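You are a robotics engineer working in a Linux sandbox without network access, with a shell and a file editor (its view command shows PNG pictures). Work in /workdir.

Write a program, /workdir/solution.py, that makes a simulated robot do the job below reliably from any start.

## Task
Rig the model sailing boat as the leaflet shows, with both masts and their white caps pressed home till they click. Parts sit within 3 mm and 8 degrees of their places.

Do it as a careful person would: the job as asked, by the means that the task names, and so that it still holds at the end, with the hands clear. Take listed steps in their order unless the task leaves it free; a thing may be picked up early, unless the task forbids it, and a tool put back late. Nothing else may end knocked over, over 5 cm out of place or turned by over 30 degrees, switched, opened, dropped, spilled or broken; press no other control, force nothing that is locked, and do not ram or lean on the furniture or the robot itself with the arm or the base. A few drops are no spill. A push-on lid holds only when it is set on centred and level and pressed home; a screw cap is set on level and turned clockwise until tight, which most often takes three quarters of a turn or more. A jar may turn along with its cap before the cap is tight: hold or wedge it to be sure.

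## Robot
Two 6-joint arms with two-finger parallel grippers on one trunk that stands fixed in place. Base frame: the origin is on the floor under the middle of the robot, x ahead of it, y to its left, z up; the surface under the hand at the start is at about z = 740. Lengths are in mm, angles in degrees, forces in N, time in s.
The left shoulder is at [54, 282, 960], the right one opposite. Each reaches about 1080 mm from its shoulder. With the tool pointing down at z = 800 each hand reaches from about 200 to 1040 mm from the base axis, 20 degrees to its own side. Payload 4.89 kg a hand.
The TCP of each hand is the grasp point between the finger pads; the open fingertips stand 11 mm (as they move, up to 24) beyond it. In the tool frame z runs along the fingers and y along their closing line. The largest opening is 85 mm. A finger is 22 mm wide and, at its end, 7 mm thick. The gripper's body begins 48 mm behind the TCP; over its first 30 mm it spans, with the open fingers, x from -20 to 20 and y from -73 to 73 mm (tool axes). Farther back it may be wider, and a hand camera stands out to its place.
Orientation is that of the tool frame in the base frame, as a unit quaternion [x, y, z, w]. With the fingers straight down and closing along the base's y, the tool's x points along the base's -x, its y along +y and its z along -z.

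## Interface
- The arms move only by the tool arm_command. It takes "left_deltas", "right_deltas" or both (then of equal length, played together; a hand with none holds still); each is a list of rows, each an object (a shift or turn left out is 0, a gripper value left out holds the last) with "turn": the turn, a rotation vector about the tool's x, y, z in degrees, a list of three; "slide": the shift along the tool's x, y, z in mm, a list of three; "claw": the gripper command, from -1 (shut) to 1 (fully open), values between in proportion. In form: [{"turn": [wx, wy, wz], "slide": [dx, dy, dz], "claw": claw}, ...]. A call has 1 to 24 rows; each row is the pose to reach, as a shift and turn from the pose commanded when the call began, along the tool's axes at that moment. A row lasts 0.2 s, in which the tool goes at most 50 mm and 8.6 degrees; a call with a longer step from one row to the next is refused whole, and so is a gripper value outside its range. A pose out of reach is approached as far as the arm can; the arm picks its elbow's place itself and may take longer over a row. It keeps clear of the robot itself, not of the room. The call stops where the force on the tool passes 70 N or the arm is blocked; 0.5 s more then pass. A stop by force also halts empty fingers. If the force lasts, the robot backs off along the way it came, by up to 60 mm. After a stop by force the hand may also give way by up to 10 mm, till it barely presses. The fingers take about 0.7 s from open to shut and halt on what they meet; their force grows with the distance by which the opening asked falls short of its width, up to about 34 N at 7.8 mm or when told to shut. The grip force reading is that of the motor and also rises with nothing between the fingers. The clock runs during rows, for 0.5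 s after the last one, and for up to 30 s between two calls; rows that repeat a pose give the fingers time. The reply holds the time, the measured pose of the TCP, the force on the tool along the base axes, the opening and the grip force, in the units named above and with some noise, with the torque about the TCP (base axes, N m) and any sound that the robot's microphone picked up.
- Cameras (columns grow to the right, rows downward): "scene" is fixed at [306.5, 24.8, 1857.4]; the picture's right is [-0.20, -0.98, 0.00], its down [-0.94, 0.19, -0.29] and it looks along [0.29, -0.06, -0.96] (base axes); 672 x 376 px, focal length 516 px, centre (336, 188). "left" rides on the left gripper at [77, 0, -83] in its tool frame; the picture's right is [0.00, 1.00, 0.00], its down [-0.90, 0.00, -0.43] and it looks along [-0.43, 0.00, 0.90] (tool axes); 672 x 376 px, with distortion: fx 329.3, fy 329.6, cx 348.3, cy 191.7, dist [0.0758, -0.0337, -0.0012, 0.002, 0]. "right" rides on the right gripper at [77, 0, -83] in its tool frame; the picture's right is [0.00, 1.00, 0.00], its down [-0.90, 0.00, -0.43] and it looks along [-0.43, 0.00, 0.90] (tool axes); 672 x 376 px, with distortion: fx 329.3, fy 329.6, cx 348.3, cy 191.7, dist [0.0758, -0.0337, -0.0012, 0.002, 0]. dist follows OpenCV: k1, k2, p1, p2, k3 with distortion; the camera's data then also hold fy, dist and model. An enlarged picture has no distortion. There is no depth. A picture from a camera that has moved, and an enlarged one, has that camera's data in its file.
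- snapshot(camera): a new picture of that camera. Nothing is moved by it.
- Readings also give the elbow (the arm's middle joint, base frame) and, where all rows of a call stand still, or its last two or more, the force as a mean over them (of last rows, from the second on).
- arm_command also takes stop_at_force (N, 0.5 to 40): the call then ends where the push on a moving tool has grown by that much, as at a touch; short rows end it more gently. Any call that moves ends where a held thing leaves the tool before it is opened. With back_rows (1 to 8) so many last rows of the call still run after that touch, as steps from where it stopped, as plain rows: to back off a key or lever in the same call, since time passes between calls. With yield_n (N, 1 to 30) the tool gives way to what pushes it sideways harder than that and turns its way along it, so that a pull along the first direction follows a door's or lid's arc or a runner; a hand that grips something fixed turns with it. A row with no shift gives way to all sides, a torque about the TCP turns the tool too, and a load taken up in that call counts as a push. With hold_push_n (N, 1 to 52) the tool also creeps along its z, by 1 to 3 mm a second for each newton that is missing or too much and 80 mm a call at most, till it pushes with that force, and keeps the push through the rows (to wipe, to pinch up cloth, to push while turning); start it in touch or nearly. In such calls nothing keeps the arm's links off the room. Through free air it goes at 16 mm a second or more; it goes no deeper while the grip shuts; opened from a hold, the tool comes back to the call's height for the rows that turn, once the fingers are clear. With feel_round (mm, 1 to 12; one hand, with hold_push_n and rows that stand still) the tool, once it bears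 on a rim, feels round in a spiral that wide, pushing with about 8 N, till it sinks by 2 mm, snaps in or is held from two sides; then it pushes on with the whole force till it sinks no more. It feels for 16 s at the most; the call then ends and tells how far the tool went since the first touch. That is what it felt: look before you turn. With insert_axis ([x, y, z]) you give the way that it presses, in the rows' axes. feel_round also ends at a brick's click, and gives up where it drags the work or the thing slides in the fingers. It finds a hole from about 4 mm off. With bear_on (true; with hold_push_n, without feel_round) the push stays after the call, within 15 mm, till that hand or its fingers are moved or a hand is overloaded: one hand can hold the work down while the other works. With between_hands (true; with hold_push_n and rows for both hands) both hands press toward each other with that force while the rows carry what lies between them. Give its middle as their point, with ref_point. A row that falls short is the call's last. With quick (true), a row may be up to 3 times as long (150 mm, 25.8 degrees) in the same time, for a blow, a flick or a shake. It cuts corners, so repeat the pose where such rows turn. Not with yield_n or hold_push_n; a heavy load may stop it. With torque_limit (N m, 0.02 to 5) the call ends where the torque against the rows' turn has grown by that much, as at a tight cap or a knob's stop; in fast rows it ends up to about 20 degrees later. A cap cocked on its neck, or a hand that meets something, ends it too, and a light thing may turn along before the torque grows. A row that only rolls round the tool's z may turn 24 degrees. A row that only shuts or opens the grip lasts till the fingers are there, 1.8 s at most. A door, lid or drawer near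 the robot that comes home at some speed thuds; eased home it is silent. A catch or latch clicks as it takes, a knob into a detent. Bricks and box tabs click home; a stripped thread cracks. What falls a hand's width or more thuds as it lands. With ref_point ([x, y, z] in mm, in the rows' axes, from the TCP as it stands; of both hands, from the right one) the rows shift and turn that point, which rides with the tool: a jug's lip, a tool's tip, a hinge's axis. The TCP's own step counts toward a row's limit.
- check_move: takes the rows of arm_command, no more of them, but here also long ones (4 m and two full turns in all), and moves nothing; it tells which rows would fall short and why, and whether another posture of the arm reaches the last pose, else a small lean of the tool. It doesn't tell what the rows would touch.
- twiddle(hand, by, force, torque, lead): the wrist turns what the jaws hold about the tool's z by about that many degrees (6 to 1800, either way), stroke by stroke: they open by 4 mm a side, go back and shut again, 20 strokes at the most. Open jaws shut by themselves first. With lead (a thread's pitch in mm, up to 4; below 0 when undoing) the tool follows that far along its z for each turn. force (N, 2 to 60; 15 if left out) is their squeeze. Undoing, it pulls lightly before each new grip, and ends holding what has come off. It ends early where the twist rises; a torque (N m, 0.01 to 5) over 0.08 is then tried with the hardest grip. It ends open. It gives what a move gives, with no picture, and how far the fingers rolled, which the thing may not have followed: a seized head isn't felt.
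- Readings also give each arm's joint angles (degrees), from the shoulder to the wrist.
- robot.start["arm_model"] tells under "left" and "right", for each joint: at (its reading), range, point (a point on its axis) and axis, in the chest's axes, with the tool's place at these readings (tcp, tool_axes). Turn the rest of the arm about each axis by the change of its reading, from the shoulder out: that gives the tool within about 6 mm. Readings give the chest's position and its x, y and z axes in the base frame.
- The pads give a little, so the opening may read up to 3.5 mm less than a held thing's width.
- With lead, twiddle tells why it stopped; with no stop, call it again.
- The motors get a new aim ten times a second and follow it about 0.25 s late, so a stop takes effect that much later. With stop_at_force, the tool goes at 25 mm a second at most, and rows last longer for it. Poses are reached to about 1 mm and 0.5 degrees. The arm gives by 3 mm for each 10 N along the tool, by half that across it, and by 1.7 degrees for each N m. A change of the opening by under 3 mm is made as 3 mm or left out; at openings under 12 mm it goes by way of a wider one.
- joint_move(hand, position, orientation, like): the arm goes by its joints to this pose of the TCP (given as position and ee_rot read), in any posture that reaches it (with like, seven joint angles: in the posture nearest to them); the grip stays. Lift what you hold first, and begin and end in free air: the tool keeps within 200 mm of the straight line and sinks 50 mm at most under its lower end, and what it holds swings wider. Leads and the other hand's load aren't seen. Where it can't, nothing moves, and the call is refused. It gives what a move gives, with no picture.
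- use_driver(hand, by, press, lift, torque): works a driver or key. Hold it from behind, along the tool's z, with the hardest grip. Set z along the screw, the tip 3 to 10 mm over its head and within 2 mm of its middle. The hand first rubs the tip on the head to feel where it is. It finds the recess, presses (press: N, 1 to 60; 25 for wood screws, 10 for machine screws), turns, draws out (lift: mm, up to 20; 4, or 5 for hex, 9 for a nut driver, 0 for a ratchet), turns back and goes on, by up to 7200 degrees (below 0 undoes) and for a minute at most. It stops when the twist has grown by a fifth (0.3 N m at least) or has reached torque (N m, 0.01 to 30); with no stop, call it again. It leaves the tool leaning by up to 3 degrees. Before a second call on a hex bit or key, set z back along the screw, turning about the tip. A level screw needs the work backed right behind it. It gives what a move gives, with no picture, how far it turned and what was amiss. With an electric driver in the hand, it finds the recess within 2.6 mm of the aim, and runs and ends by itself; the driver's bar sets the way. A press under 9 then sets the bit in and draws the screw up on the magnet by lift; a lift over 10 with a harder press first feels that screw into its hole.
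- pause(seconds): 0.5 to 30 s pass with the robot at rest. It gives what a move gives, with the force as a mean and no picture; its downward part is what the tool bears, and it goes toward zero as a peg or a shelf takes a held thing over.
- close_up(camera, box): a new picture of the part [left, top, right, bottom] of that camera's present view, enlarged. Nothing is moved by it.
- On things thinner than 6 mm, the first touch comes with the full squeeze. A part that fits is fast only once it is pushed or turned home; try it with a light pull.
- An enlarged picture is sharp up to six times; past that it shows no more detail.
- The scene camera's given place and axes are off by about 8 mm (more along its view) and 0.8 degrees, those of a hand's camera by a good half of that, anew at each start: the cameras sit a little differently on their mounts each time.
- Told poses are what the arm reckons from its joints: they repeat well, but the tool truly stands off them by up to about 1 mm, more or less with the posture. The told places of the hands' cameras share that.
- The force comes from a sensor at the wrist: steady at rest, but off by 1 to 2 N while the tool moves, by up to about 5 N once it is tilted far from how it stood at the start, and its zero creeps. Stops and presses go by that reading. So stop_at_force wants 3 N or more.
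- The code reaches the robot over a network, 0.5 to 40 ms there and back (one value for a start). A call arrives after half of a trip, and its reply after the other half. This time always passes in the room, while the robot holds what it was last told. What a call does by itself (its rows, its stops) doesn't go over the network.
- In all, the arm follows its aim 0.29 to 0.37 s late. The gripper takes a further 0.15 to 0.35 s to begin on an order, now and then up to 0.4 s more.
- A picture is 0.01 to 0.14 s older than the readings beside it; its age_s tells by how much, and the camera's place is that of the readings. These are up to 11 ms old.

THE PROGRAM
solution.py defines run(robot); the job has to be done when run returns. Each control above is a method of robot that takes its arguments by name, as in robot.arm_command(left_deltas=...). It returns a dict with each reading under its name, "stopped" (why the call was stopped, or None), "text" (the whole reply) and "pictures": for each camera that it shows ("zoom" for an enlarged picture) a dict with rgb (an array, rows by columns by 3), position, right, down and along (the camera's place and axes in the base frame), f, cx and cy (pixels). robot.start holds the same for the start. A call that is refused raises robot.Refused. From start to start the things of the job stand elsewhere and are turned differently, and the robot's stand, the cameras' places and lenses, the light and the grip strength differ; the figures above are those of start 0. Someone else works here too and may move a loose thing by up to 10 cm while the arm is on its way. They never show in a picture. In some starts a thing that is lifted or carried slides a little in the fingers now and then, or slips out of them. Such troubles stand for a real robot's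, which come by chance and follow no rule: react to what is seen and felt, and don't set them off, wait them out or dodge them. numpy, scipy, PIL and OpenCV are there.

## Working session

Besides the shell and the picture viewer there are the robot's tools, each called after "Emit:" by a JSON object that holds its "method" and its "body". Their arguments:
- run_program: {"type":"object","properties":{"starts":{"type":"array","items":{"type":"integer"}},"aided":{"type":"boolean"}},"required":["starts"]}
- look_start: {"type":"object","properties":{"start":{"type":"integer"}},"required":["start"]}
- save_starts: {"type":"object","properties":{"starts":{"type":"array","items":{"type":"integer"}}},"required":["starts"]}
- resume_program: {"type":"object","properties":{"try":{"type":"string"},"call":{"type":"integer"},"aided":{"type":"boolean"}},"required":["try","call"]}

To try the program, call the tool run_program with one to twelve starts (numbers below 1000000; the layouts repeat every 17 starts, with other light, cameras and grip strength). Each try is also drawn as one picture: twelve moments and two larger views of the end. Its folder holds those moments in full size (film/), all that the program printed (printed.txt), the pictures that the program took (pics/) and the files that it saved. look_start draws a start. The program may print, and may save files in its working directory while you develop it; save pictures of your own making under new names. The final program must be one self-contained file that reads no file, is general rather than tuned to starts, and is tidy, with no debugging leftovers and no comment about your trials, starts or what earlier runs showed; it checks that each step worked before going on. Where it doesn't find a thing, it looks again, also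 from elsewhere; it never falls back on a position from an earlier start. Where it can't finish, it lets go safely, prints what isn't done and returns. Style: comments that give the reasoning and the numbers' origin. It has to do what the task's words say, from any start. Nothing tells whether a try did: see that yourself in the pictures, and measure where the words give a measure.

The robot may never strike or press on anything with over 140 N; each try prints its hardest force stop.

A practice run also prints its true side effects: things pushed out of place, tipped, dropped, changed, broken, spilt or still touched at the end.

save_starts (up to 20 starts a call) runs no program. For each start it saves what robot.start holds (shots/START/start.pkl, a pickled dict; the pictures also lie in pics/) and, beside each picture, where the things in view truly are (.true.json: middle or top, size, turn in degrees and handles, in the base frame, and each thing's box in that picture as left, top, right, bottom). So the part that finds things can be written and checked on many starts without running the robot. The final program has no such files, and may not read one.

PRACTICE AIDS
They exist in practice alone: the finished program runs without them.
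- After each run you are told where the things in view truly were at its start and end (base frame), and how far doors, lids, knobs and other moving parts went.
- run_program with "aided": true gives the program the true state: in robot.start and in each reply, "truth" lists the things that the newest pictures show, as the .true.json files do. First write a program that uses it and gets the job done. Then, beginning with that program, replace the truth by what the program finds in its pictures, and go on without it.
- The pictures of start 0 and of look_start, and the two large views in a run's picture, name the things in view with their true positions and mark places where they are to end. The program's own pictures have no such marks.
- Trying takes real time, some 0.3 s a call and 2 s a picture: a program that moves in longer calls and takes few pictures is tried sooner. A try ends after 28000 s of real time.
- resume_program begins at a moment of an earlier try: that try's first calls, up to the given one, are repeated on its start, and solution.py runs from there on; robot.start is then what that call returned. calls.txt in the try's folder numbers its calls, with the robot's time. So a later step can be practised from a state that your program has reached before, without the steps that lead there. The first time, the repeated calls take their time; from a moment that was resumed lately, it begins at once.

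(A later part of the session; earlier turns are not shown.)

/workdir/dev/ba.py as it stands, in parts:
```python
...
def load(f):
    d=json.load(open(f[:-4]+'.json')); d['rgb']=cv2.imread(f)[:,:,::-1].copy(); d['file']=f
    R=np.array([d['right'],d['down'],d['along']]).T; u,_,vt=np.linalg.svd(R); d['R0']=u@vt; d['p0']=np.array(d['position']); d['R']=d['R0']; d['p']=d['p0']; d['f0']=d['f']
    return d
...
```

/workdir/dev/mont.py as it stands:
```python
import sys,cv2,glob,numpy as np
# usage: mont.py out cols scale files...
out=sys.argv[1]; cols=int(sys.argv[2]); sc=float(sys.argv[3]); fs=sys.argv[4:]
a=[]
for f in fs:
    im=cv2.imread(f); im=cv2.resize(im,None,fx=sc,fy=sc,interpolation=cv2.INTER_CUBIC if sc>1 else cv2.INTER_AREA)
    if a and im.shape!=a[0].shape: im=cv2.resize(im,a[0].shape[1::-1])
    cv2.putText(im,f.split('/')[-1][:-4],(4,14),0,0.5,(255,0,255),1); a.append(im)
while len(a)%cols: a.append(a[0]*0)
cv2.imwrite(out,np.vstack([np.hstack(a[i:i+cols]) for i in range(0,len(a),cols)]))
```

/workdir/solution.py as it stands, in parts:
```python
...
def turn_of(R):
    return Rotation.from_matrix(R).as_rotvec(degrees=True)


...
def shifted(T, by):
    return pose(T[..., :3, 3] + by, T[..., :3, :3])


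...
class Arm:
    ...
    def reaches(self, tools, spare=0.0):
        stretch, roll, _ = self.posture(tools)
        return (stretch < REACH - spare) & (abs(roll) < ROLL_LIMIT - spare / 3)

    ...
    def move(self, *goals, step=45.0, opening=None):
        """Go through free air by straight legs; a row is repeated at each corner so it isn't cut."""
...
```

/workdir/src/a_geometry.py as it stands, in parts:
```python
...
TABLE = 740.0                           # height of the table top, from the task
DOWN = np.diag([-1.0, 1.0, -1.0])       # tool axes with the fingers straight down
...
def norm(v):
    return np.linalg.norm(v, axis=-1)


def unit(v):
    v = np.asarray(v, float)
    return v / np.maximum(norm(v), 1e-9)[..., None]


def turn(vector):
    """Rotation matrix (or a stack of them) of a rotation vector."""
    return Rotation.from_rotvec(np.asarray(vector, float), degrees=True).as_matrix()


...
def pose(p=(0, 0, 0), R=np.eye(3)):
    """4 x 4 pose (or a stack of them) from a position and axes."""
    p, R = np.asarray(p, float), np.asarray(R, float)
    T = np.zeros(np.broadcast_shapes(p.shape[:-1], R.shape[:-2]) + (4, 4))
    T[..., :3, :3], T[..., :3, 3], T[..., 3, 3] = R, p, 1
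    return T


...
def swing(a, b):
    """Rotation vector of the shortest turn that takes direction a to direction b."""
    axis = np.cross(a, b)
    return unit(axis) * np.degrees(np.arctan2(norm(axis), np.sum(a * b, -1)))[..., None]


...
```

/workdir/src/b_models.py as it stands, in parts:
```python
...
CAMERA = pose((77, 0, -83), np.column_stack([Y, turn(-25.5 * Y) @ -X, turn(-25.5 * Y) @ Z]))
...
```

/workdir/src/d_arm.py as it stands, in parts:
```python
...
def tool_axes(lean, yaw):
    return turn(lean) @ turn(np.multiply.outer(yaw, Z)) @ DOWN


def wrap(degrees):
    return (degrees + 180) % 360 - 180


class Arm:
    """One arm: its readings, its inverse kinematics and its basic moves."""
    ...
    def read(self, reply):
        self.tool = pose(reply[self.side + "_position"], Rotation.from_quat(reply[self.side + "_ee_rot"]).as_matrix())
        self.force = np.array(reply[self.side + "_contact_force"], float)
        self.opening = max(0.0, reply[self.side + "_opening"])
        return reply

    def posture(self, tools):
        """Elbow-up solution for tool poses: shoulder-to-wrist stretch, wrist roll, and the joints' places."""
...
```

```bash
cd /workdir && cat src/a_geometry.py src/b_models.py
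```

```text
"""Rig the model sailing boat as its leaflet shows.

The program holds a measured 3-D model of the hull, of the fixtures the kit lies on and of every
part.  It finds them by fitting these models to the hand cameras' pictures, plans each pick and
place against the same models, lines a held part up with its place in one picture that shows both,
lowers it by feel and looks again to see that it sits.  Lengths are in mm, angles in degrees.
"""
import itertools

import cv2
import numpy as np
from scipy.spatial.transform import Rotation

X, Y, Z = np.eye(3)
TABLE = 740.0                           # height of the table top, from the task
DOWN = np.diag([-1.0, 1.0, -1.0])       # tool axes with the fingers straight down


class Trouble(Exception):
    """A step did not work out; the caller looks again and tries anew."""


# ---------------------------------------------------------------------------- geometry

def norm(v):
    return np.linalg.norm(v, axis=-1)


def unit(v):
    v = np.asarray(v, float)
    return v / np.maximum(norm(v), 1e-9)[..., None]


def turn(vector):
    """Rotation matrix (or a stack of them) of a rotation vector."""
    return Rotation.from_rotvec(np.asarray(vector, float), degrees=True).as_matrix()


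def turn_of(R):
    return Rotation.from_matrix(R).as_rotvec(degrees=True)


def pose(p=(0, 0, 0), R=np.eye(3)):
    """4 x 4 pose (or a stack of them) from a position and axes."""
    p, R = np.asarray(p, float), np.asarray(R, float)
    T = np.zeros(np.broadcast_shapes(p.shape[:-1], R.shape[:-2]) + (4, 4))
    T[..., :3, :3], T[..., :3, 3], T[..., 3, 3] = R, p, 1
    return T


def spot(x, y, z, yaw=0.0):
    return pose((x, y, z), turn(yaw * Z))


def inverse(T):
    return np.linalg.inv(T)


def apply(T, points):
    """Points (n x 3) carried by a pose, or by each of a stack of poses."""
    return np.asarray(points, float) @ np.swapaxes(T[..., :3, :3], -1, -2) + T[..., None, :3, 3]


def shifted(T, by):
    return pose(T[..., :3, 3] + by, T[..., :3, :3])


def axes_along(z):
    """Some right-handed axes whose third is z."""
    z = unit(z)
    x = unit(np.cross(Y if abs(z[1]) < 0.9 else X, z))
    return np.column_stack([x, np.cross(z, x), z])


def swing(a, b):
    """Rotation vector of the shortest turn that takes direction a to direction b."""
    axis = np.cross(a, b)
    return unit(axis) * np.degrees(np.arctan2(norm(axis), np.sum(a * b, -1)))[..., None]


def angle(a, b):
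    return np.degrees(np.arccos(np.clip(np.sum(unit(a) * unit(b), -1), -1, 1)))


def steps(a, b, size):
    """Evenly spaced values from a to b, both included, at most size apart."""
    return np.linspace(a, b, int(np.ceil(np.linalg.norm(np.subtract(b, a)) / size - 1e-9)) + 1)


# ---------------------------------------------------------------------------- models
# All sizes below were measured in enlarged hand-camera pictures of the kit and the gripper.

class Solids:
    """Boxes and cylinders (axis along their z), for telling what hides or touches what."""

    def __init__(self, frames=(), halves=(), rounds=()):
        self.frames = np.array(frames, float).reshape(-1, 4, 4)
        self.halves = np.array(halves, float).reshape(-1, 3)
        self.rounds = np.array(rounds, bool)

    def __add__(self, other):
        return Solids(np.concatenate([self.frames, other.frames]),
                      np.concatenate([self.halves, other.halves]),
                      np.concatenate([self.rounds, other.rounds]))

    def __getitem__(self, keep):
        return Solids(self.frames[keep], self.halves[keep], self.rounds[keep])

    def at(self, T):
        return Solids(T @ self.frames, self.halves, self.rounds)

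    def local(self, points):
        return (points[None] - self.frames[:, None, :3, 3]) @ self.frames[:, :3, :3]

    def corners(self):
        signs = np.array(list(itertools.product((-1, 1), repeat=3)))
        return apply(self.frames, signs * self.halves[:, None])

    def gaps(self, points):
        """Distance from each solid to each point, below zero inside it."""
        q = self.local(points)
        d = abs(q) - self.halves[:, None]
        r = self.rounds
        d[r, :, 0] = np.hypot(q[r, :, 0], q[r, :, 1]) - self.halves[r, :1]
        d[r, :, 1] = -1e3
        return norm(np.maximum(d, 0)) + np.minimum(d.max(-1), 0)

    def hide(self, points, eye):
        """Which of the points one of the solids hides from the eye."""
        if not len(points):
            return np.zeros(0, bool)
        way = eye - points.mean(0)
        centres = self.frames[:, :3, 3] - points.mean(0)
        aside = norm(centres - np.clip(centres @ way / (way @ way), 0, 1)[:, None] * way)
        near = self[aside < norm(self.halves) + norm(points - points.mean(0)).max()]
        o = near.local(points)
        v = near.local(eye[None]) - o
        v[abs(v) < 1e-9] = 1e-9
        h = np.maximum(near.halves - 0.35, 0.05)[:, None]   # so a solid doesn't hide its own edges
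        a, b = (-h - o) / v, (h - o) / v
        enter, leave = np.minimum(a, b).max(-1), np.maximum(a, b).min(-1)
        r = near.rounds
        A, B = (v[r, :, :2] ** 2).sum(-1), (o[r, :, :2] * v[r, :, :2]).sum(-1)
        root = np.sqrt(np.maximum(B * B - A * ((o[r, :, :2] ** 2).sum(-1) - h[r, :, 0] ** 2), 0))
        enter[r], leave[r] = np.maximum(enter[r], (-B - root) / A), np.minimum(leave[r], (root - B) / A)
        return (np.minimum(leave, 1) > np.maximum(enter, 0) + 1e-6).any(0)


class Model:
    """A rigid thing as solids, edge samples for fitting, and colour probes for searching."""

    def __init__(self, spacing=3.0):
        self.spacing = spacing          # between edge samples, and between skin points
        self.solids = Solids()
        self.edges = np.zeros((0, 7))   # point, tangent and, for a rod's outline, signed radius
        self.probes = {}                # colour name -> points that show that colour
        self.skin = np.zeros((0, 3))    # points on the surface

    def trace(self, points, tangents, radius=0.0):
        rows = np.column_stack([points, np.broadcast_to(unit(tangents), np.shape(points)),
                                np.full(len(points), radius)])
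        self.edges = np.vstack([self.edges, rows])

    def line(self, a, b, radius=0.0):
        a, b = np.asarray(a, float), np.asarray(b, float)
        n = max(3, round(norm(b - a) / self.spacing))
        for r in {radius, -radius}:
            self.trace(a + np.linspace(0, 1, n + 2)[1:-1, None] * (b - a), b - a, r)

    def path(self, points):
            self.line(a, b)

    def rim(self, centre, length, width):
        signs = np.array([(1, 1, 0), (-1, 1, 0), (-1, -1, 0), (1, -1, 0), (1, 1, 0)])
        self.path(centre + signs * (length / 2, width / 2, 0))

    def circle(self, centre, radius, axis=Z):
        a = np.linspace(0, 2 * np.pi, max(8, round(2.8 * np.pi * radius / self.spacing)), endpoint=False)
        u, v, _ = axes_along(axis).T
        cos, sin = np.cos(a)[:, None], np.sin(a)[:, None]
        self.trace(centre + radius * (cos * u + sin * v), cos * v - sin * u)

    def box(self, centre, size, R=np.eye(3), edges="all"):
        """edges: "all", "upper" (it stands on something) or None."""
        T, half = pose(centre, R), np.array(size) / 2
        self.solids += Solids([T], [half], [False])
        for k, i, j in itertools.product(range(3), (-1, 1), (-1, 1)):
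            a, b = np.roll([1, i, j], k) * half, np.roll([-1, i, j], k) * half
            if edges == "all" or edges == "upper" and max(a[2], b[2]) > 0:
                self.line(*apply(T, [a, b]))
        grid = np.stack(np.meshgrid(*[steps(-h, h, self.spacing * 1.4) for h in half]), -1).reshape(-1, 3)
        self.skin = np.vstack([self.skin, apply(T, grid[(abs(grid) > half - 1e-6).any(1)])])

    def rod(self, a, b, radius, outline=True):
        a, b = np.asarray(a, float), np.asarray(b, float)
        R = axes_along(b - a)
        self.solids += Solids([pose((a + b) / 2, R)], [(radius, radius, norm(b - a) / 2)], [True])
        if outline:
            self.line(a, b, radius)
        around = np.linspace(0, 2 * np.pi, max(6, round(2 * radius)), endpoint=False)
        ring = radius * np.column_stack([np.cos(around), np.sin(around)]) @ R[:, :2].T
        hoops = (steps(a, b, self.spacing)[:, None] + ring).reshape(-1, 3)
        self.skin = np.vstack([self.skin, hoops, a + ring[::2] / 2, b + ring[::2] / 2])

    def link(self, a, b, depth, width):
        """A bar from a to b, both in a plane x = const or y = const; depth is across that plane."""
        a, b = np.asarray(a, float), np.asarray(b, float)
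        across = X if a[0] == b[0] else Y
        R = np.column_stack([across, np.cross(unit(b - a), across), unit(b - a)])
        self.box((a + b) / 2, (depth, width, norm(b - a)), R, None)

    def paint(self, colour, points):
        self.probes[colour] = np.vstack([self.probes.get(colour, np.zeros((0, 3))), points])


def patch(xs, ys, zs):
    return np.array(list(itertools.product(xs, ys, zs)), float)


# The hull's axes: origin on the table under the middle of its keel, x to the bow, y to port.
GUNWALE = 85.0
STATION = {"orange": -205.0, "green": 65.0, "yellow": 150.0}    # the thwarts, with the steps below
PIN_SPREAD = {"orange": 30.4, "green": 41.3, "yellow": 26.75}   # their pins, off the centre line
POLE_X = 30.0 - 32.0 * np.arange(6)                             # the poles' pins, from forward
RING_X = (-165.0, 108.0)
SLOT_Y = -67.2
SOLE, STAND = 62.0, 18.0                                        # floor of the hull, top of its stand


def half_beam(x):
    """Middle of the 8 mm wide gunwale."""
    return np.polyval(BEAM, x / 100)


BEAM = np.polyfit(np.array([-239, -179, -119, -59, 1, 61, 121, 181, 229]) / 100,
                  [23.75, 34.72, 42.03, 45.64, 45.68, 41.77, 32.92, 18.65, 2.9], 6)


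def hull_model():
    m = Model(3.5)

    def pin(x, y, top, radius):
        m.rod((x, y, GUNWALE), (x, y, top - 1), radius)
        m.circle((x, y, top - 0.4 * radius), radius)
        m.skin = np.vstack([m.skin, (x, y, top)])

    x, joints = steps(-235, 205, 6), steps(-242, 226, 20)
    for side in (1, -1):
        slope = side * (half_beam(x + 0.5) - half_beam(x - 0.5))
        for off in (4.04, -4.04):
            m.trace(np.column_stack([x, side * (half_beam(x) + off), GUNWALE + 0 * x]),
                    np.column_stack([1 + 0 * x, slope, 0 * x]))
        for a, b in itertools.pairwise([np.array([j, side * half_beam(j), GUNWALE - 13]) for j in joints]):
            along = unit(b - a)
            m.box((a + b) / 2, (norm(b - a), 7.4, 26), np.column_stack([along, np.cross(Z, along), Z]), None)
        for name, station in STATION.items():
            pin(station, side * PIN_SPREAD[name], 97.1, 3)
        for guide in POLE_X + side * 8.8:
            pin(guide, half_beam(guide), 97, 2)
    for a, b in itertools.pairwise(joints[::2]):
        m.box(((a + b) / 2, 0, SOLE - 10), (b - a, 2 * half_beam((a + b) / 2), 20), edges=None)
    m.box((-239, 0, 70), (6, 46, 30), edges=None)               # transom
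    m.box((236, 0, 78), (14, 6, 44), edges=None)                # stem post
    for station in POLE_X:
        pin(station, -half_beam(station), 101.1, 3)
    for station in STATION.values():
        m.box((station, 0, 67), (21.8, 21.8, 10), edges="upper")
        m.rim((station, 0, 72), 11.8, 11.8)
    for station in RING_X:
        m.rod((station, 0, SOLE), (station, 0, 71), 14.8, outline=False)
        m.circle((station, 0, 71), 14.8)
        m.circle((station, 0, 71), 11.65)
    m.box((0, SLOT_Y, 23.4), (126, 18, 10.8), edges="upper")
    m.rim((0, SLOT_Y, 28.8), 111.8, 7.3)
    m.spacing = 8
    m.box((0, -5.2, 8.7), (339, 149.6, 17.4), edges="upper")
    x = steps(-220, 200, 20)
    for side in (1, 0, -1):
        m.paint("wood", np.column_stack([x, side * half_beam(x) * 0.7, 75 + 0 * x]))
    m.paint("dark", patch(steps(-155, 155, 30), (-68, 58), [STAND]))
    m.paint("table", np.vstack([patch((-290, 280), (-30, 0, 30), [0]), patch((-210, 215), (-75, 75), [0]),
                                patch(steps(-150, 150, 50), (-105, 100), [0])]))
    return m


# The fixtures' axes: origin on the table under the middle of the tray, x toward the leaflet.
# Tray, pole rack and mast holder are screwed down, and the leaflet's easel stands behind them.
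MAST_SOCKETS = ((5, -410), (-135, -410))
OAR_SOCKET = (-245, -410)
SOCKET_TOP, RAIL_TOP, PLATE_TOP = 40.0, 18.0, 8.0
BOARD_REST = (0, -140)


def fixtures_model():
    m = Model(6)
    for x, y, length, width in ((0, 0, 80, 410), (-45, 345, 130, 200), (-123, -400, 294, 70), (-194, -325, 40, 60)):
        m.box((x, y, 3.8), (length, width, 7.6), edges="upper")
        m.paint("wood", patch(x + steps(-0.4 * length, 0.4 * length, 45), y + steps(-0.4 * width, 0.4 * width, 45), [8]))
    m.spacing = 3
    for x, y, length, width in ((17, 120, 8, 150), (-17, 120, 8, 150), (-95, 345, 8, 192), (0, 345, 8, 192),
                                (7, -140, 6.4, 108), (-7, -140, 6.4, 108)):
        m.box((x, y, 13), (length, width, 10), edges="upper")
    for x, y in MAST_SOCKETS + (OAR_SOCKET,):
        m.box((x, y, 24), (30, 30, 32), edges="upper")
        m.rim((x, y, SOCKET_TOP), 11, 11)
    m.paint("table", np.vstack([patch([-62], steps(-190, 200, 40), [0]), patch((-135, 45), steps(260, 440, 45), [0]),
                                patch(steps(-100, 20, 40), (225, 470), [0]), patch(steps(-250, 0, 50), [-465], [0]),
                                patch(steps(-140, 20, 40), (-335, -240), [0])]))
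    return m


def easel_model():
    """The leaflet leans back by 45 degrees on a foot plate with one rib; the same axes."""
    m = Model(8)
    m.box((194, 10, 114), (326, 426, 10), turn(-45 * Y), None)
    m.box((190, 10, 4), (230, 426, 8), edges=None)
    return m


def keg_model():
    m = Model(2)
    m.rod(-13 * Z, 13 * Z, 11)
    m.rod(-18 * Z, 18 * Z, 9.5, outline=False)
    for side in (Z, -Z):
        m.circle(18 * side, 9.5)
        m.circle(8.7 * side, 11.1)      # the black hoops
        m.circle(12.2 * side, 11.1)
    m.paint("brown", np.vstack([patch((-6, 0, 6), (-6, 0, 6), (-16, 0, 16))]))
    return m


def cap_model():
    """Origin in the middle of the open underside."""
    m = Model(1.5)
    m.rod(0 * Z, 14 * Z, 9)
    m.rod(0 * Z, 18 * Z, 6, outline=False)
    m.circle(0 * Z, 9)
    m.circle(14 * Z, 9)
    m.circle(0 * Z, 3.3)
    m.paint("white", patch((-5, 0, 5), (-5, 0, 5), (5, 13)))
    return m


def board_model():
    m = Model(2.5)
    m.box((0, 0, 0), (110, 6, 32))
    m.paint("wood", patch(steps(-50, 50, 12), [0], (-2, 13)))
    return m


def thwart_model(colour):
    m = Model(2.5)
    spread = PIN_SPREAD[colour]
    m.box((0, 0, 0), (25.9, 2 * spread + 15.9, 6.8))
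    for z in (3.4, -3.4):
        m.rim((0, 0, z), 11.2, 11.2)
        for y in (spread, -spread):
            m.circle((0, y, z), 3.68)
    m.paint(colour, patch((-10, 10), steps(-spread - 5, spread + 5, 10), [0]))
    return m


def pole_model():
    """Origin in the eye, y along the shaft."""
    m = Model(2.5)
    m.rod(-5.5 * Z, 5.5 * Z, 9)
    for z in (5.5, -5.5):
        m.circle(z * Z, 9)
        m.circle(z * Z, 3.68)
    m.rod(130 * Y, 148 * Y, 5.5)
    m.circle(130 * Y, 5.5, Y)
    m.circle(148 * Y, 5.5, Y)
    m.spacing = 4
    m.rod(9 * Y, 130 * Y, 5.35)
    m.paint("brown", np.vstack([patch((-2, 2), steps(12, 126, 12), [0]), patch((-6, 6), (-3, 3), [3])]))
    m.paint("white", patch((-2, 2), (134, 139, 144), [0]))
    return m


PEG, PEG_WIDTH = 28.0, 10.0             # the square foot of the masts and of the oar's post


def oar_model():
    """Origin under the post's shoulder, the blade toward -x."""
    m = Model(2.5)
    m.box((0, 0, 18), (15.7, 15.7, 36))
    m.box((0, 0, -PEG / 2), (PEG_WIDTH, PEG_WIDTH, PEG))
    loom = pose(22.2 * Z, turn(-13 * Y))
    m.rod(*apply(loom, [28 * X, -80 * X]), 4)
    m.circle(apply(loom, [28 * X])[0], 4, loom[:3, 0])
    m.box(apply(loom, [-108 * X])[0], (44, 2.6, 22), loom[:3, :3], None)
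    outline = np.array([(-70, 0, 4), (-92, 0, 12), (-130, 0, 11), (-130, 0, -11), (-92, 0, -12), (-70, 0, -4)])
    for y in (1.3, -1.3):
        m.path(apply(loom, outline + y * Y))
    m.paint("red", apply(loom, patch(steps(-126, -90, 9), [0], (-7, 0, 7))))
    m.paint("wood", patch((-4, 4), (-4, 4), (6, 32)))
    m.paint("dark", apply(loom, patch(list(steps(-66, -14, 9)) + [14, 24], [0], [0])))
    return m


SAIL_TURN = 210.0                       # from the bow to the sails, set by the masts' square feet
MAST_TOP = {"red": 165.0, "yellow": 135.5}      # shoulder to masthead; a 10 mm brass peg follows


def mast_model(colour):
    """Origin under the collar, z up the mast, x along the sail."""
    top = MAST_TOP[colour]
    tack, clew, peak, throat, stripe = {
        "red": ((6, 28), (124.8, 34), (145.2, 161.1), (6, 133.4), (49.4, 73.6, 67.4, 91.4)),
        "yellow": ((6, 28.5), (81.9, 34.4), (95.2, 131.8), (6, 104.3), (45.3, 63.9, 59.2, 77.6))}[colour]
    m = Model(3)
    m.box((0, 0, -PEG / 2), (PEG_WIDTH, PEG_WIDTH, PEG), turn(-SAIL_TURN * Z))
    m.rod(0 * Z, 11 * Z, 7.5)
    m.circle(0 * Z, 7.5)
    m.rod(13 * Z, top * Z, 6)
    m.circle(top * Z, 6)
    m.rod(top * Z, (top + 9.5) * Z, 2.9)
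    m.circle((top + 10) * Z, 2)
    tack, clew, peak, throat = corners = np.insert(np.array([tack, clew, peak, throat]), 1, 0, axis=1)
    m.rod((6, 3, 52), peak + 3 * Y, 2, outline=False)           # the sprit
    for t in steps(0.04, 0.96, 0.08):                           # the cloth, strip by strip
        m.link(tack + t * (throat - tack), clew + t * (peak - clew), 1.2, 0.08 * (peak - clew)[2])
    m.spacing = 4
    m.path(corners)
    for z0, z1 in (stripe[0::2], stripe[1::2]):
        m.line((6, 0, z0), (clew[0], 0, z1))
    for s in steps(0.08, 0.94, 0.17):
        foot, head = tack + s * (clew - tack), throat + s * (peak - throat)
        m.paint(colour, foot + np.array([0.07, 0.66, 0.8, 0.94])[:, None] * (head - foot))
        x = 6 + s * (clew[0] - 6)
        z = (1 - s) * np.mean(stripe[:2]) + s * np.mean(stripe[2:])
        m.paint("white" if colour == "red" else "green", patch([x], [0], (z - 5, z + 5)))
    m.paint("wood", patch([0], [0], steps(-22, top - 4, 14)))
    return m


def fingertip(opening):
    """How far the fingertips stand beyond the TCP; they swing on 57 mm links."""
    return np.sqrt(57.0 ** 2 - (opening / 2 - 4.9) ** 2) - 33.1


CAMERA = pose((77, 0, -83), np.column_stack([Y, turn(-25.5 * Y) @ -X, turn(-25.5 * Y) @ Z]))


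def gripper_solids(opening):
    """The gripper in its tool axes; the two pads come first."""
    m = Model(1e3)
    h, tip = opening / 2, fingertip(opening)
    for s in (1, -1):
        m.box((0, s * (h + 3.3), tip - 18.75), (22, 6.6, 37.5), edges=None)
    for s in (1, -1):
        m.box((0, s * (h + 9.7), tip - 24), (15, 6.6, 36), edges=None)
        m.box((0, s * (h + 8), tip - 46), (28, 15, 16), edges=None)
        knuckle = (0, s * (56 + 0.1 * opening), -62 - 0.33 * opening)
        m.link((0, s * (h + 22), tip - 45), knuckle, 28, 20)
        m.link((0, s * (h + 8), tip - 54), (0, s * 13, -80), 38, 14)
        m.link((0, s * 20, -84), np.add(knuckle, (0, 6 * s, -2)), 20, 20)
    m.box((0, 0, -60), (40, 52, 24), edges=None)
    m.box((0, 0, -86), (40, 82, 32), edges=None)
    m.rod(-99 * Z, -290 * Z, 39, outline=False)
    m.box((-45, 0, -102), (26, 30, 42), edges=None)             # cable plug
    m.box((83, 0, -100), (46, 38, 42), edges=None)              # camera, with room for its mount to vary
    m.link((36, 0, -124), (70, 0, -108), 16, 14)
    return m.solids
```

```bash
cd /workdir && cat src/d_arm.py dev/survey1.py
```

```text
# ---------------------------------------------------------------------------- arms

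# Link lengths, as robot.start["arm_model"] gives them.
UPPER_ARM, FOREARM, WRIST_ASIDE, WRIST_AHEAD, WRIST_TO_TCP = 425.0, 392.2, 133.3, 99.7, 242.0
REACH = 803.0               # shoulder to wrist; at 817 the elbow is straight
ROLL_LIMIT = 170.0          # the last joint stops at 175


def lean_and_yaw(R):
    """Tool axes as a lean of the fingers off the vertical (rotation vector) and a yaw."""
    lean = swing(-Z, R[:3, 2])
    x = turn(-lean) @ -R[:3, 0]
    return lean, np.degrees(np.arctan2(x[1], x[0]))


def tool_axes(lean, yaw):
    return turn(lean) @ turn(np.multiply.outer(yaw, Z)) @ DOWN


def wrap(degrees):
    return (degrees + 180) % 360 - 180


class Arm:
    """One arm: its readings, its inverse kinematics and its basic moves."""

    def __init__(self, robot, side):
        self.robot, self.side = robot, side
        self.sign = 1 if side == "left" else -1
        self.base = np.add(robot.start["chest position"], robot.start["arm_model"][side]["point"][0])
        self.camera_error = np.eye(4)   # true camera in the told camera's axes, found by calibration
        self.read(robot.start)
        self.mount = inverse(self.tool) @ told_camera(robot.start["pictures"][side])
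        self.home = pose((380, self.sign * 560, 1150), tool_axes(0 * Z, self.sign * 20))

    def read(self, reply):
        self.tool = pose(reply[self.side + "_position"], Rotation.from_quat(reply[self.side + "_ee_rot"]).as_matrix())
        self.force = np.array(reply[self.side + "_contact_force"], float)
        self.opening = max(0.0, reply[self.side + "_opening"])
        return reply

    def posture(self, tools):
        """Elbow-up solution for tool poses: shoulder-to-wrist stretch, wrist roll, and the joints' places."""
        z = tools[..., :3, 2]
        hub = tools[..., :3, 3] - WRIST_TO_TCP * z - self.base
        radius = np.maximum(norm(hub[..., :2]), WRIST_ASIDE + 1)
        pan = np.arctan2(hub[..., 1], hub[..., 0]) + self.sign * np.arcsin(WRIST_ASIDE / radius)
        across = np.stack([-np.sin(pan), np.cos(pan), 0 * pan], -1)
        ahead = unit(np.cross(z, across))
        bend = hub - WRIST_AHEAD * ahead
        wrist = bend + self.sign * WRIST_ASIDE * across
        stretch = norm(wrist)
        along = np.minimum((stretch ** 2 + UPPER_ARM ** 2 - FOREARM ** 2) / (2 * stretch), UPPER_ARM)[..., None]
        elbow = along * unit(wrist) + np.sqrt(UPPER_ARM ** 2 - along ** 2) * np.cross(unit(wrist), across)
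        roll = np.degrees(np.arctan2(np.sum(tools[..., :3, 1] * ahead, -1), -np.sum(tools[..., :3, 0] * ahead, -1)))
        # The wrist locks up when the fingers point along the elbow's axis, and the gripper meets the
        # forearm when they point back at it; both count as out of reach.
        awkward = (abs(np.sum(z * across, -1)) > 0.93) | (np.sum(z * unit(wrist - elbow), -1) < -0.55) | (stretch < 230)
        return np.where(awkward, 1e3, stretch), roll, self.base + np.stack([elbow, wrist, bend, hub], -2)

    def reaches(self, tools, spare=0.0):
        stretch, roll, _ = self.posture(tools)
        return (stretch < REACH - spare) & (abs(roll) < ROLL_LIMIT - spare / 3)

    def send(self, tools, claw=None, **options):
        """One call through the given tool poses, which are taken relative to where the tool is."""
        relative = inverse(self.tool) @ np.asarray(tools)
        rows = [{"slide": T[:3, 3].tolist(), "turn": turn_of(T[:3, :3]).tolist()} for T in relative]
        if claw is not None:
            rows[0]["claw"] = float(claw)
        return self.read(self.robot.arm_command(**{self.side + "_deltas": rows}, **options))

    def between(self, a, b, step, turn_step=7.5):
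        """Tool poses from a (left out) to b: straight, and rolling the way the wrist can."""
        (lean0, yaw0), (lean1, yaw1) = lean_and_yaw(a), lean_and_yaw(b)
        if angle(a[:3, 0], b[:3, 0]) + angle(a[:3, 2], b[:3, 2]) < 20:
            spin = wrap(yaw1 - yaw0)
        else:
            roll = self.posture(b)[1] - self.posture(a)[1]
            spin = roll + wrap(yaw1 - yaw0 - roll)
        n = int(np.ceil(max(norm(b[:3, 3] - a[:3, 3]) / step, (abs(spin) + norm(lean1 - lean0)) / turn_step, 1)))
        t = np.arange(1, n + 1) / n
        return pose(a[:3, 3] + np.outer(t, b[:3, 3] - a[:3, 3]),
                    tool_axes(lean0 + np.outer(t, lean1 - lean0), yaw0 + t * spin))

    def move(self, *goals, step=45.0, opening=None):
        """Go through free air by straight legs; a row is repeated at each corner so it isn't cut."""
        rows, at = [], self.tool
        for goal in goals:
            rows += list(self.between(at, goal, step)) + [goal]
            at = goal
        while rows:
            # A call's rows are turns from its first pose, so they must stay short of a half turn.
            count = min(len(rows), 22)
            reply = self.send(rows[:count], None if opening is None else claw_for(opening))
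            rows = rows[count:]
            if reply["stopped"]:
                raise Trouble(f"the {self.side} arm was stopped on its way")
        if norm(self.tool[:3, 3] - goals[-1][:3, 3]) > 6:
            raise Trouble(f"the {self.side} arm fell short of its goal")


def claw_for(opening):
    return np.clip(opening / 42.6 - 1, -1, 1)


def told_camera(picture):
    u, _, vt = np.linalg.svd(np.column_stack([picture[k] for k in ("right", "down", "along")]))
    return pose(picture["position"], u @ vt)
import pickle
def run(robot):
    A=[Arm(robot,s) for s in ('left','right')]; out=[]
    def shoot(a,box):
        p=robot.close_up(camera=a.side,box=box)['pictures']['zoom']
        out.append(dict({k:v for k,v in p.items() if k!='rgb'},side=a.side,tool=a.tool,opening=a.opening,mount=a.mount))
    for a in A:
        a.move(pose([*a.tool[:2,3],1130],a.tool[:3,:3]),a.home,opening=85)
    for a in A:
        for x,y in ((620,580),(820,450),(600,320),(800,190),(640,60)):
            eye=np.array([x,a.sign*y,1220]); aim=np.array([710+(x-710)*.6,a.sign*y,TABLE])
            R=turn(swing(-Z,unit(aim-eye)))@turn(-a.sign*90*Z)@turn(15*Y)@DOWN
            T=pose(eye-R@CAMERA[:3,3],R); print(np.round(a.posture(T)[:2]),end='')
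            a.move(T)
            for box in ([0,30,356,229],[316,30,672,229]): shoot(a,box)
        print(a.posture(a.tool)[1:], {k:v for k,v in robot.pause(seconds=.5).items() if a.side+'_e' in k or a.side+'_j' in k})
        a.move(a.home)
    pickle.dump(out,open('views.pkl','wb'))
```

```bash
cd /workdir && ls -R runs/010_start17 | head -40; cat > mk.sh <<'E'
#!/bin/sh
cd /workdir && cat src/*.py > solution.py
E
chmod +x mk.sh; python -c "
import pickle,numpy as np,sys
np.set_printoptions(precision=1,suppress=True,linewidth=150)
exec(open('src/a_geometry.py').read()+open('src/b_models.py').read()+open('src/d_arm.py').read())
s=pickle.load(open('shots/0/start.pkl','rb'))
class R: start=s
for side in ('left','right'):
    a=Arm(R,side)
    print(side,a.posture(a.tool),s[side+'_elbow'],s[side+'_joint angles'])
    print(s['arm_model'][side])
    print(a.posture(a.home)[:2])
    for yaw in (-90,-45,0,45,90): print(yaw,a.posture(pose((620,a.sign*400,1100),tool_axes(0*Z,yaw)))[:2])
"
```

```text
runs/010_start17:
calls.txt
film
film.png
pics
printed.txt
solution.py

runs/010_start17/film:
00_0s.png
01_0s.png
02_7s.png
03_7s.png
04_7s.png
05_7s.png
06_12s.png
07_12s.png
08_12s.png
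09_12s.png
10_13s.png
11_13s.png

runs/010_start17/pics:
000_left.json
000_left.png
000_right.json
000_right.png
000_scene.json
000_scene.png
left (array(629.5), np.float64(-2.5569812129782656), array([[ 217.1,  413.1, 1354.8],
       [ 601.7,  395.9, 1279.8],
       [ 595.7,  262.7, 1279.8],
       [ 695.3,  258.3, 1280. ]])) [216.9, 405.9, 1354.9] [2.5, 21.7, 0.0, 79.3, 101.1, 90.0, 2.5]
{'at': [2.48, 21.7, 0.0, 79.33, 101.11, 89.99, 2.45], 'range': [[-170.0, 170.0], [-95.0, 112.0], [0.0, 0.0], [2.0, 164.0], [-66.0, 273.0], [-170.0, 170.0], [-175.0, 175.0]], 'point': [[60.0, 420.0, 0.0], [54.0, 282.1, 0.0], [54.0, 282.1, 0.0], [216.7, 406.2, 394.9], [601.1, 389.5, 319.9], [595.6, 262.7, 319.9], [695.7, 258.3, 220.0]], 'axis': [[0.0, 0.0, -1.0], [0.0433, 0.9991, 0.0], [0.0, 0.0, 0.0], [0.0433, 0.9991, 0.0], [-0.0433, -0.9991, 0.0], [0.9991, -0.0433, 0.0013], [-0.0013, 0.0002, 1.0]], 'slides': [False, False, False, False, False, False, False], 'tcp': [695.8, 258.3, 77.9], 'tool_axes': [[-1.0, 0.0006, -0.0013], [0.0006, 1.0, -0.0002], [0.0013, -0.0002, -1.0]]}
(array(486.3), np.float64(26.064950294072705))
-90 (array(586.1), np.float64(101.708108739293))
-45 (array(586.1), np.float64(56.70810873929302))
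0 (array(586.1), np.float64(11.708108739293014))
45 (array(586.1), np.float64(-33.291891260707))
90 (array(586.1), np.float64(-78.29189126070698))
right (array(548.2), np.float64(-0.8976983190919801), array([[  67.6, -420. , 1384.8],
       [ 457. , -425.3, 1338. ],
       [ 458.8, -292. , 1338. ],
       [ 558.5, -293.4, 1338. ]])) [67.9, -413.0, 1385.0] [-0.8, 1.0, 0.0, 95.9, 96.9, 90.0, -0.9]
{'at': [-0.82, 1.01, 0.0, 95.87, 96.89, 90.04, -0.87], 'range': [[-170.0, 170.0], [-95.0, 112.0], [0.0, 0.0], [2.0, 164.0], [-66.0, 273.0], [-170.0, 170.0], [-175.0, 175.0]], 'point': [[60.0, -420.0, 0.0], [62.0, -282.0, 0.0], [62.0, -282.0, 0.0], [67.6, -413.1, 424.9], [456.7, -418.7, 378.0], [458.5, -291.7, 378.0], [558.6, -293.2, 278.0]], 'axis': [[0.0, 0.0, 1.0], [0.0144, 0.9999, 0.0], [0.0, 0.0, 0.0], [0.0144, 0.9999, 0.0], [-0.0144, -0.9999, 0.0], [-0.9999, 0.0144, -0.0003], [0.0002, -0.0006, -1.0]], 'slides': [False, False, False, False, False, False, False], 'tcp': [558.6, -293.3, 136.0], 'tool_axes': [[-1.0, -0.0009, -0.0002], [-0.0009, 1.0, -0.0006], [0.0002, -0.0006, -1.0]]}
(array(486.3), np.float64(-26.08957954897633))
-90 (array(586.1), np.float64(78.27127205246671))
-45 (array(586.1), np.float64(33.271272052466735))
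0 (array(586.1), np.float64(-11.72872794753327))
45 (array(586.1), np.float64(-56.72872794753327))
90 (array(586.1), np.float64(-101.72872794753326))
```

```bash
cd /workdir && python - <<'E'
s=open('src/d_arm.py').read()
s=s.replace("""            roll = self.posture(b)[1] - self.posture(a)[1]
            spin = roll + wrap(yaw1 - yaw0 - roll)""","""            roll = self.posture(a)[1] - self.posture(b)[1]      # the joint counts against the yaw
            spin = roll + wrap(yaw1 - yaw0 - roll)""")
open('src/d_arm.py','w').write(s)
E
cat src/a_*.py src/b_*.py src/d_*.py dev/survey1.py > solution.py
```

```text
(no output)
```

Emit:
{"method": "run_program", "body": {"starts": [17]}}

```text
start 17: the program ran to its end; ended at 43 s after 36 calls; force stops 0; side effects: none; picture: runs/011_start17/film.png
truly, at the start (base frame, mm): model boat hull middle [575.0, -16.0, 790.0], turned -90.0 degrees; hiking pole middle [716.0, 400.0, 763.0], turned -90.0 degrees; hiking pole middle [716.0, 368.0, 763.0], turned -90.0 degrees; hiking pole middle [716.0, 336.0, 763.0], turned -90.0 degrees; hiking pole middle [716.0, 304.0, 763.0], turned -90.0 degrees; hiking pole middle [716.0, 272.0, 763.0], turned -90.0 degrees; hiking pole middle [716.0, 240.0, 763.0], turned -90.0 degrees; thwart middle [763.0, 146.0, 761.0], turned -85.0 degrees; thwart middle [765.0, 95.0, 761.0], turned -90.0 degrees; thwart middle [762.0, 47.0, 761.0], turned -91.0 degrees; water keg middle [693.0, -142.0, 751.0], turned 88.0 degrees; water keg middle [726.0, -213.0, 766.0], turned 154.0 degrees; name board middle [765.0, -165.0, 764.0], turned -90.0 degrees; steering oar middle [520.0, -384.0, 782.0], turned -90.0 degrees; mainsail middle [777.0, -371.0, 750.0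], turned 179.0 degrees; foresail middle [606.0, -395.0, 837.0], turned -90.0 degrees
truly, at the end (base frame, mm): model boat hull middle [575.0, -16.0, 790.0], turned -90.0 degrees; hiking pole middle [716.0, 400.0, 763.0], turned -90.0 degrees; hiking pole middle [716.0, 368.0, 763.0], turned -90.0 degrees; hiking pole middle [716.0, 336.0, 763.0], turned -90.0 degrees; hiking pole middle [716.0, 304.0, 763.0], turned -90.0 degrees; hiking pole middle [716.0, 272.0, 763.0], turned -90.0 degrees; hiking pole middle [716.0, 240.0, 763.0], turned -90.0 degrees; thwart middle [763.0, 146.0, 761.0], turned -85.0 degrees; thwart middle [765.0, 95.0, 761.0], turned -90.0 degrees; thwart middle [762.0, 47.0, 761.0], turned -91.0 degrees; water keg middle [693.0, -142.0, 751.0], turned 88.0 degrees; water keg middle [726.0, -213.0, 766.0], turned 154.0 degrees; name board middle [765.0, -165.0, 764.0], turned -90.0 degrees; steering oar middle [520.0, -384.0, 782.0], turned -90.0 degrees; mainsail middle [777.0, -371.0, 750.0], turned 179.0 degrees; foresail middle [606.0, -395.0, 837.0], turned -90.0 degrees
[578. 109.][777.  94.][598.  81.][1000.   74.][749.  60.](np.float64(59.72419637388022), array([[ 272.55680904,  300.49285577, 1307.98881106],
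       [ 611.08599198,  110.08978807, 1362.44525336],
       [ 545.73927814,   -6.09410492, 1362.44525336],
       [ 632.34917901,  -54.80716024, 1354.33024797]])) {'left_ee_rot': [0.699, 0.703, 0.111, -0.072], 'left_joint angles': [29.3, 35.0, 0.0, 47.0, 77.3, 104.4, -59.7], 'left_elbow': [269.1, 295.1, 1307.9]}
[ 578. -109.][777. -94.][598. -81.][1000.  -74.][749. -60.](np.float64(-59.46134811586517), array([[ 272.42178246, -300.06638551, 1307.99338617],
       [ 610.79395674, -109.27012821, 1362.04798699],
       [ 545.32176103,    6.84309924, 1362.04798699],
       [ 631.8532363 ,   55.63517754, 1353.57881456]])) {'right_ee_rot': [-0.698, 0.704, -0.113, -0.074], 'right_joint angles': [29.4, 35.1, 0.0, 47.0, 77.1, 104.8, -59.5], 'right_elbow': [270.2, -294.0, 1308.1]}
```

```bash
cd /workdir && ls runs/011_start17 runs/011_start17/pics | head -40 | tr '\n' ' '; python dev/mont.py /tmp/m.png 4 0.55 runs/011_start17/pics/*zoom.png; python -c "
import cv2;print(cv2.imread('/tmp/m.png').shape)"
```

```text
runs/011_start17: calls.txt film film.png pics printed.txt solution.py views.pkl  runs/011_start17/pics: 000_left.json 000_left.png 000_right.json 000_right.png 000_scene.json 000_scene.png 005_zoom.json 005_zoom.png 006_zoom.json 006_zoom.png 009_zoom.json 009_zoom.png 010_zoom.json 010_zoom.png 012_zoom.json 012_zoom.png 013_zoom.json 013_zoom.png 015_zoom.json 015_zoom.png 016_zoom.json 016_zoom.png 019_zoom.json 019_zoom.png 020_zoom.json 020_zoom.png 025_zoom.json 025_zoom.png 026_zoom.json 026_zoom.png (1040, 1480, 3)
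```

View /tmp/m.png

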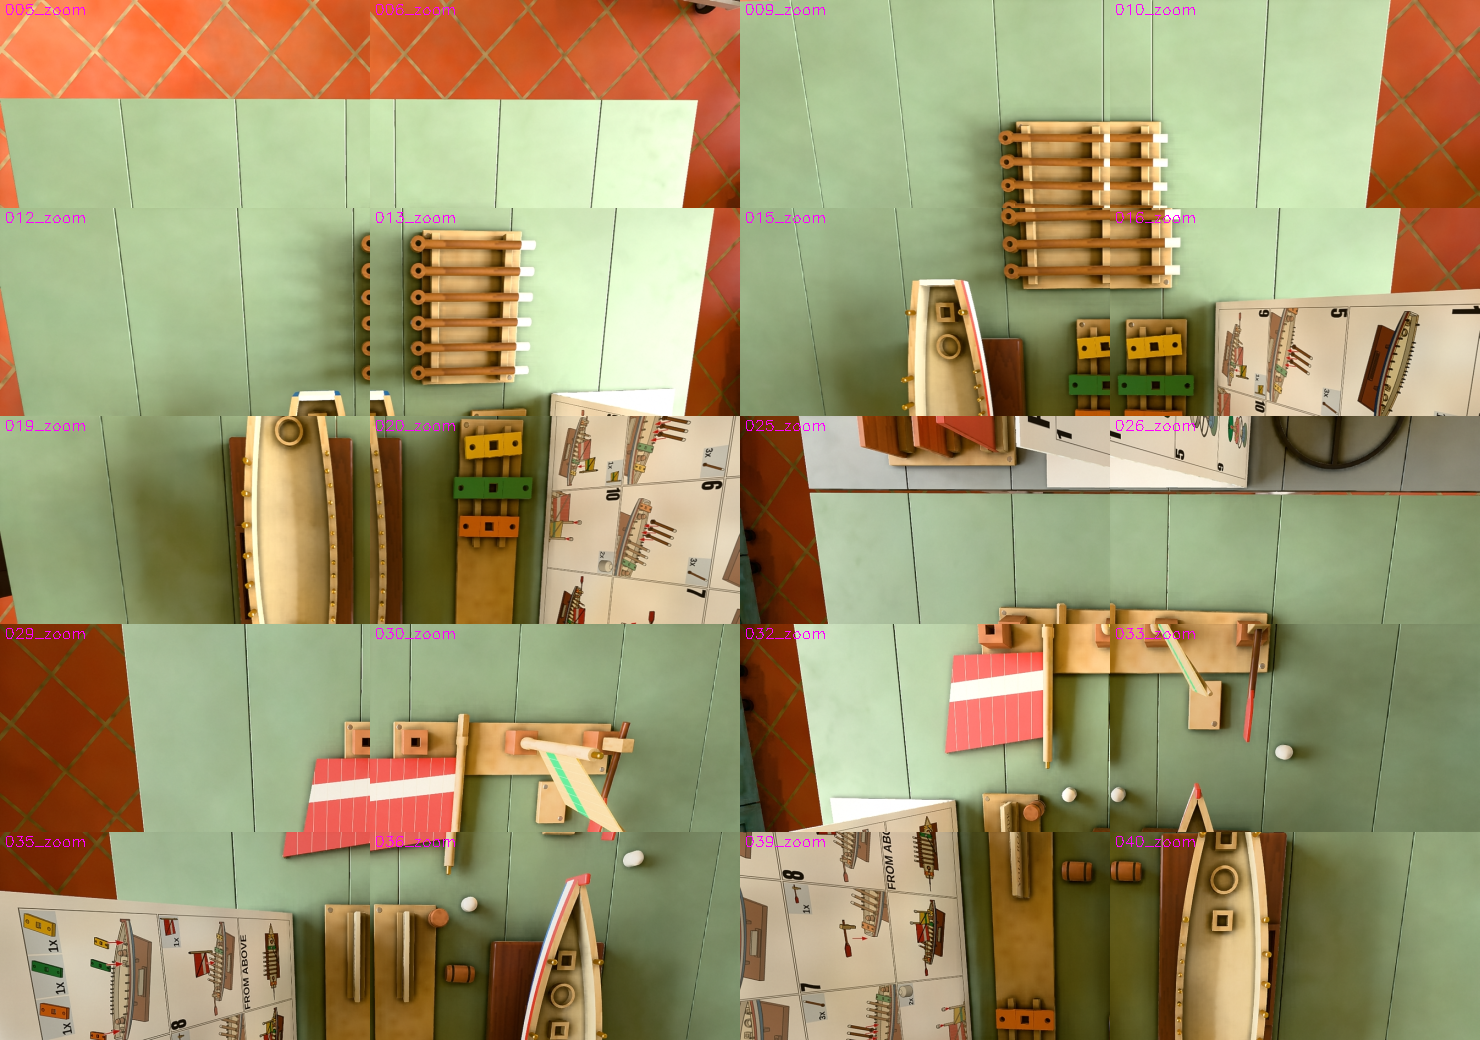

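```bash
cd /workdir && python -c "
import pickle,numpy as np,sys
np.set_printoptions(precision=2,suppress=True,linewidth=150)
exec(open('src/a_geometry.py').read()+open('src/b_models.py').read()+open('src/d_arm.py').read())
s=pickle.load(open('shots/0/start.pkl','rb'))
class R: start=s
a=Arm(R,'left')
x,y=800,190
eye=np.array([x,a.sign*y,1220]); aim=np.array([710+(x-710)*.6,a.sign*y,TABLE])
Rr=turn(swing(-Z,unit(aim-eye)))@turn(-a.sign*90*Z)@turn(15*Y)@DOWN
T=pose(eye-Rr@CAMERA[:3,3],Rr)
st,ro,J=a.posture(T);print(st,ro,J,norm(J[1]-a.base),T)
v=pickle.load(open('runs/011_start17/views.pkl','rb'));print(v[6])
"
```

```text
1000.0 74.15319779954352 [[ 416.12  321.67 1170.11]
 [ 750.4   229.25 1367.48]
 [ 714.88  100.77 1367.48]
 [ 810.     74.47 1353.28]] 824.0519297402178 [[   0.02    1.     -0.07  792.51]
 [   0.97    0.      0.26  137.11]
 [   0.26   -0.07   -0.96 1120.18]
 [   0.      0.      0.      1.  ]]
{'position': array([ 795.3,  193.8, 1218.3]), 'right': array([ 1.  , -0.01, -0.07]), 'down': array([ 0.01, -0.98,  0.18]), 'along': array([-0.07, -0.18, -0.98]), 'f': 634.3, 'cx': 652.3, 'cy': 305.8, 'age_s': 0.038, 'side': 'left', 'tool': array([[   0.02,    1.  ,   -0.07,  787.9 ],
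       [   0.97,   -0.  ,    0.26,  139.6 ],
       [   0.26,   -0.07,   -0.96, 1118.  ],
       [   0.  ,    0.  ,    0.  ,    1.  ]]), 'opening': 85.1, 'mount': array([[  0.  ,  -0.9 ,  -0.43,  76.54],
       [  1.  ,  -0.  ,   0.  ,   1.35],
       [ -0.  ,  -0.43,   0.9 , -83.15],
       [  0.  ,   0.  ,   0.  ,   1.  ]])}
```

```bash
cd /workdir && cat > dev/survey2.py <<'E'
import pickle
def sighting(target, ways, yaws, distance, dip=20.0):
    R = turn(swing(-Z, -ways)) @ turn(np.multiply.outer(yaws, Z)) @ DOWN @ turn(dip * Y)
    return pose(target + distance * ways - R @ CAMERA[:3, 3], R)
def run(robot):
    A=[Arm(robot,s) for s in ('left','right')]; out=[]
    def shoot(a,box,kind):
        p=robot.close_up(camera=a.side,box=box)['pictures']['zoom']
        out.append(dict({k:v for k,v in p.items() if k!='rgb'},side=a.side,tool=a.tool,opening=a.opening,mount=a.mount,kind=kind))
    hull=np.array([t for t in robot.start['truth'] if 'hull' in t['name']][0]['middle'],float) if any('hull' in t['name'] for t in robot.start.get('truth',[])) else None
    for a in A:
        a.move(pose([*a.tool[:2,3],1130],a.tool[:3,:3]),a.home,opening=85)
    for a in A:
        for x,y in ((600,550),(780,420),(600,290),(760,160),(600,30)):
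            eye=np.array([x,a.sign*y,1210]); aim=np.array([x/2+360,a.sign*y,TABLE])
            a.move(sighting(aim,unit(eye-aim),-a.sign*90.,norm(eye-aim),15))
            for box in ([0,30,356,229],[316,30,672,229]): shoot(a,box,'survey')
            for t in robot.pause(seconds=.5).get('truth',[]):
                if 'hull' in t['name']: hull=np.array(t['middle'],float)
        a.move(a.home)
    hull[2]=820
    for a in A:
        g=np.array(list(itertools.product((0,20,35),range(0,360,30),range(0,360,30))),float)
        ways=np.einsum('nij,nj->ni',turn(g[:,1:2]*Z),turn(g[:,:1]*Y)@Z)
        T=sighting(hull,ways,g[:,2],330)
        T=T[a.reaches(T,15)&(T[:,2,3]>1010)&(T[:,2,2]<-.7)]
        ch=[T[np.argmin(T[:,2,2])]]
        while len(ch)<5:
            ch.append(T[np.argmax(np.min([norm(turn_of(T[:,:3,:3]@c[:3,:3].T)) for c in ch],0))])
        ch.sort(key=lambda c:a.posture(c)[1])
        for c in ch:
            a.move(shifted(a.tool,(1100-a.tool[2,3])*Z*(a.tool[2,3]<1050)*.3),c); shoot(a,[150,30,550,254],'calib')
        a.move(a.home)
    pickle.dump(out,open('views.pkl','wb'))
E
python -c "
import json;d=json.load(open('/workdir/shots/1/pics/000_scene.true.json'));print(str(d)[:600])" 2>/dev/null || ls shots/1 shots/1/pics; cat src/a_*.py src/b_*.py src/d_*.py dev/survey2.py > solution.py
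```

```text
{'time_s': 0.0, 'things': [{'name': 'model boat hull', 'centre': [908.0, -16.0, 790.0], 'size': [484.0, 150.0, 101.0], 'yaw': 94.0, 'tilt': 0, 'foot_top_z': [740.0, 841.0], 'box': [213, 194, 421, 266]}, {'name': 'hiking pole', 'centre': [751.0, -453.0, 763.0], 'size': [18.0, 157.0, 11.0], 'yaw': 88.0, 'tilt': 0, 'foot_top_z': [758.0, 769.0], 'box': [138, 141, 151, 201]}, {'name': 'hiking pole', 'centre': [733.0, -418.0, 763.0], 'size': [18.0, 157.0, 11.0], 'yaw': 90.0, 'tilt': 0, 'foot_top_z': [758.0, 769.0], 'box': [153, 134, 164, 194]}, {'name': 'hiking pole', 'centre': [733.0, -386.0, 763.0
```

```bash
cd /workdir && sed -i "s/\['middle'\]/['centre']/g" dev/survey2.py && cat src/a_*.py src/b_*.py src/d_*.py dev/survey2.py > solution.py
```

```text
(no output)
```

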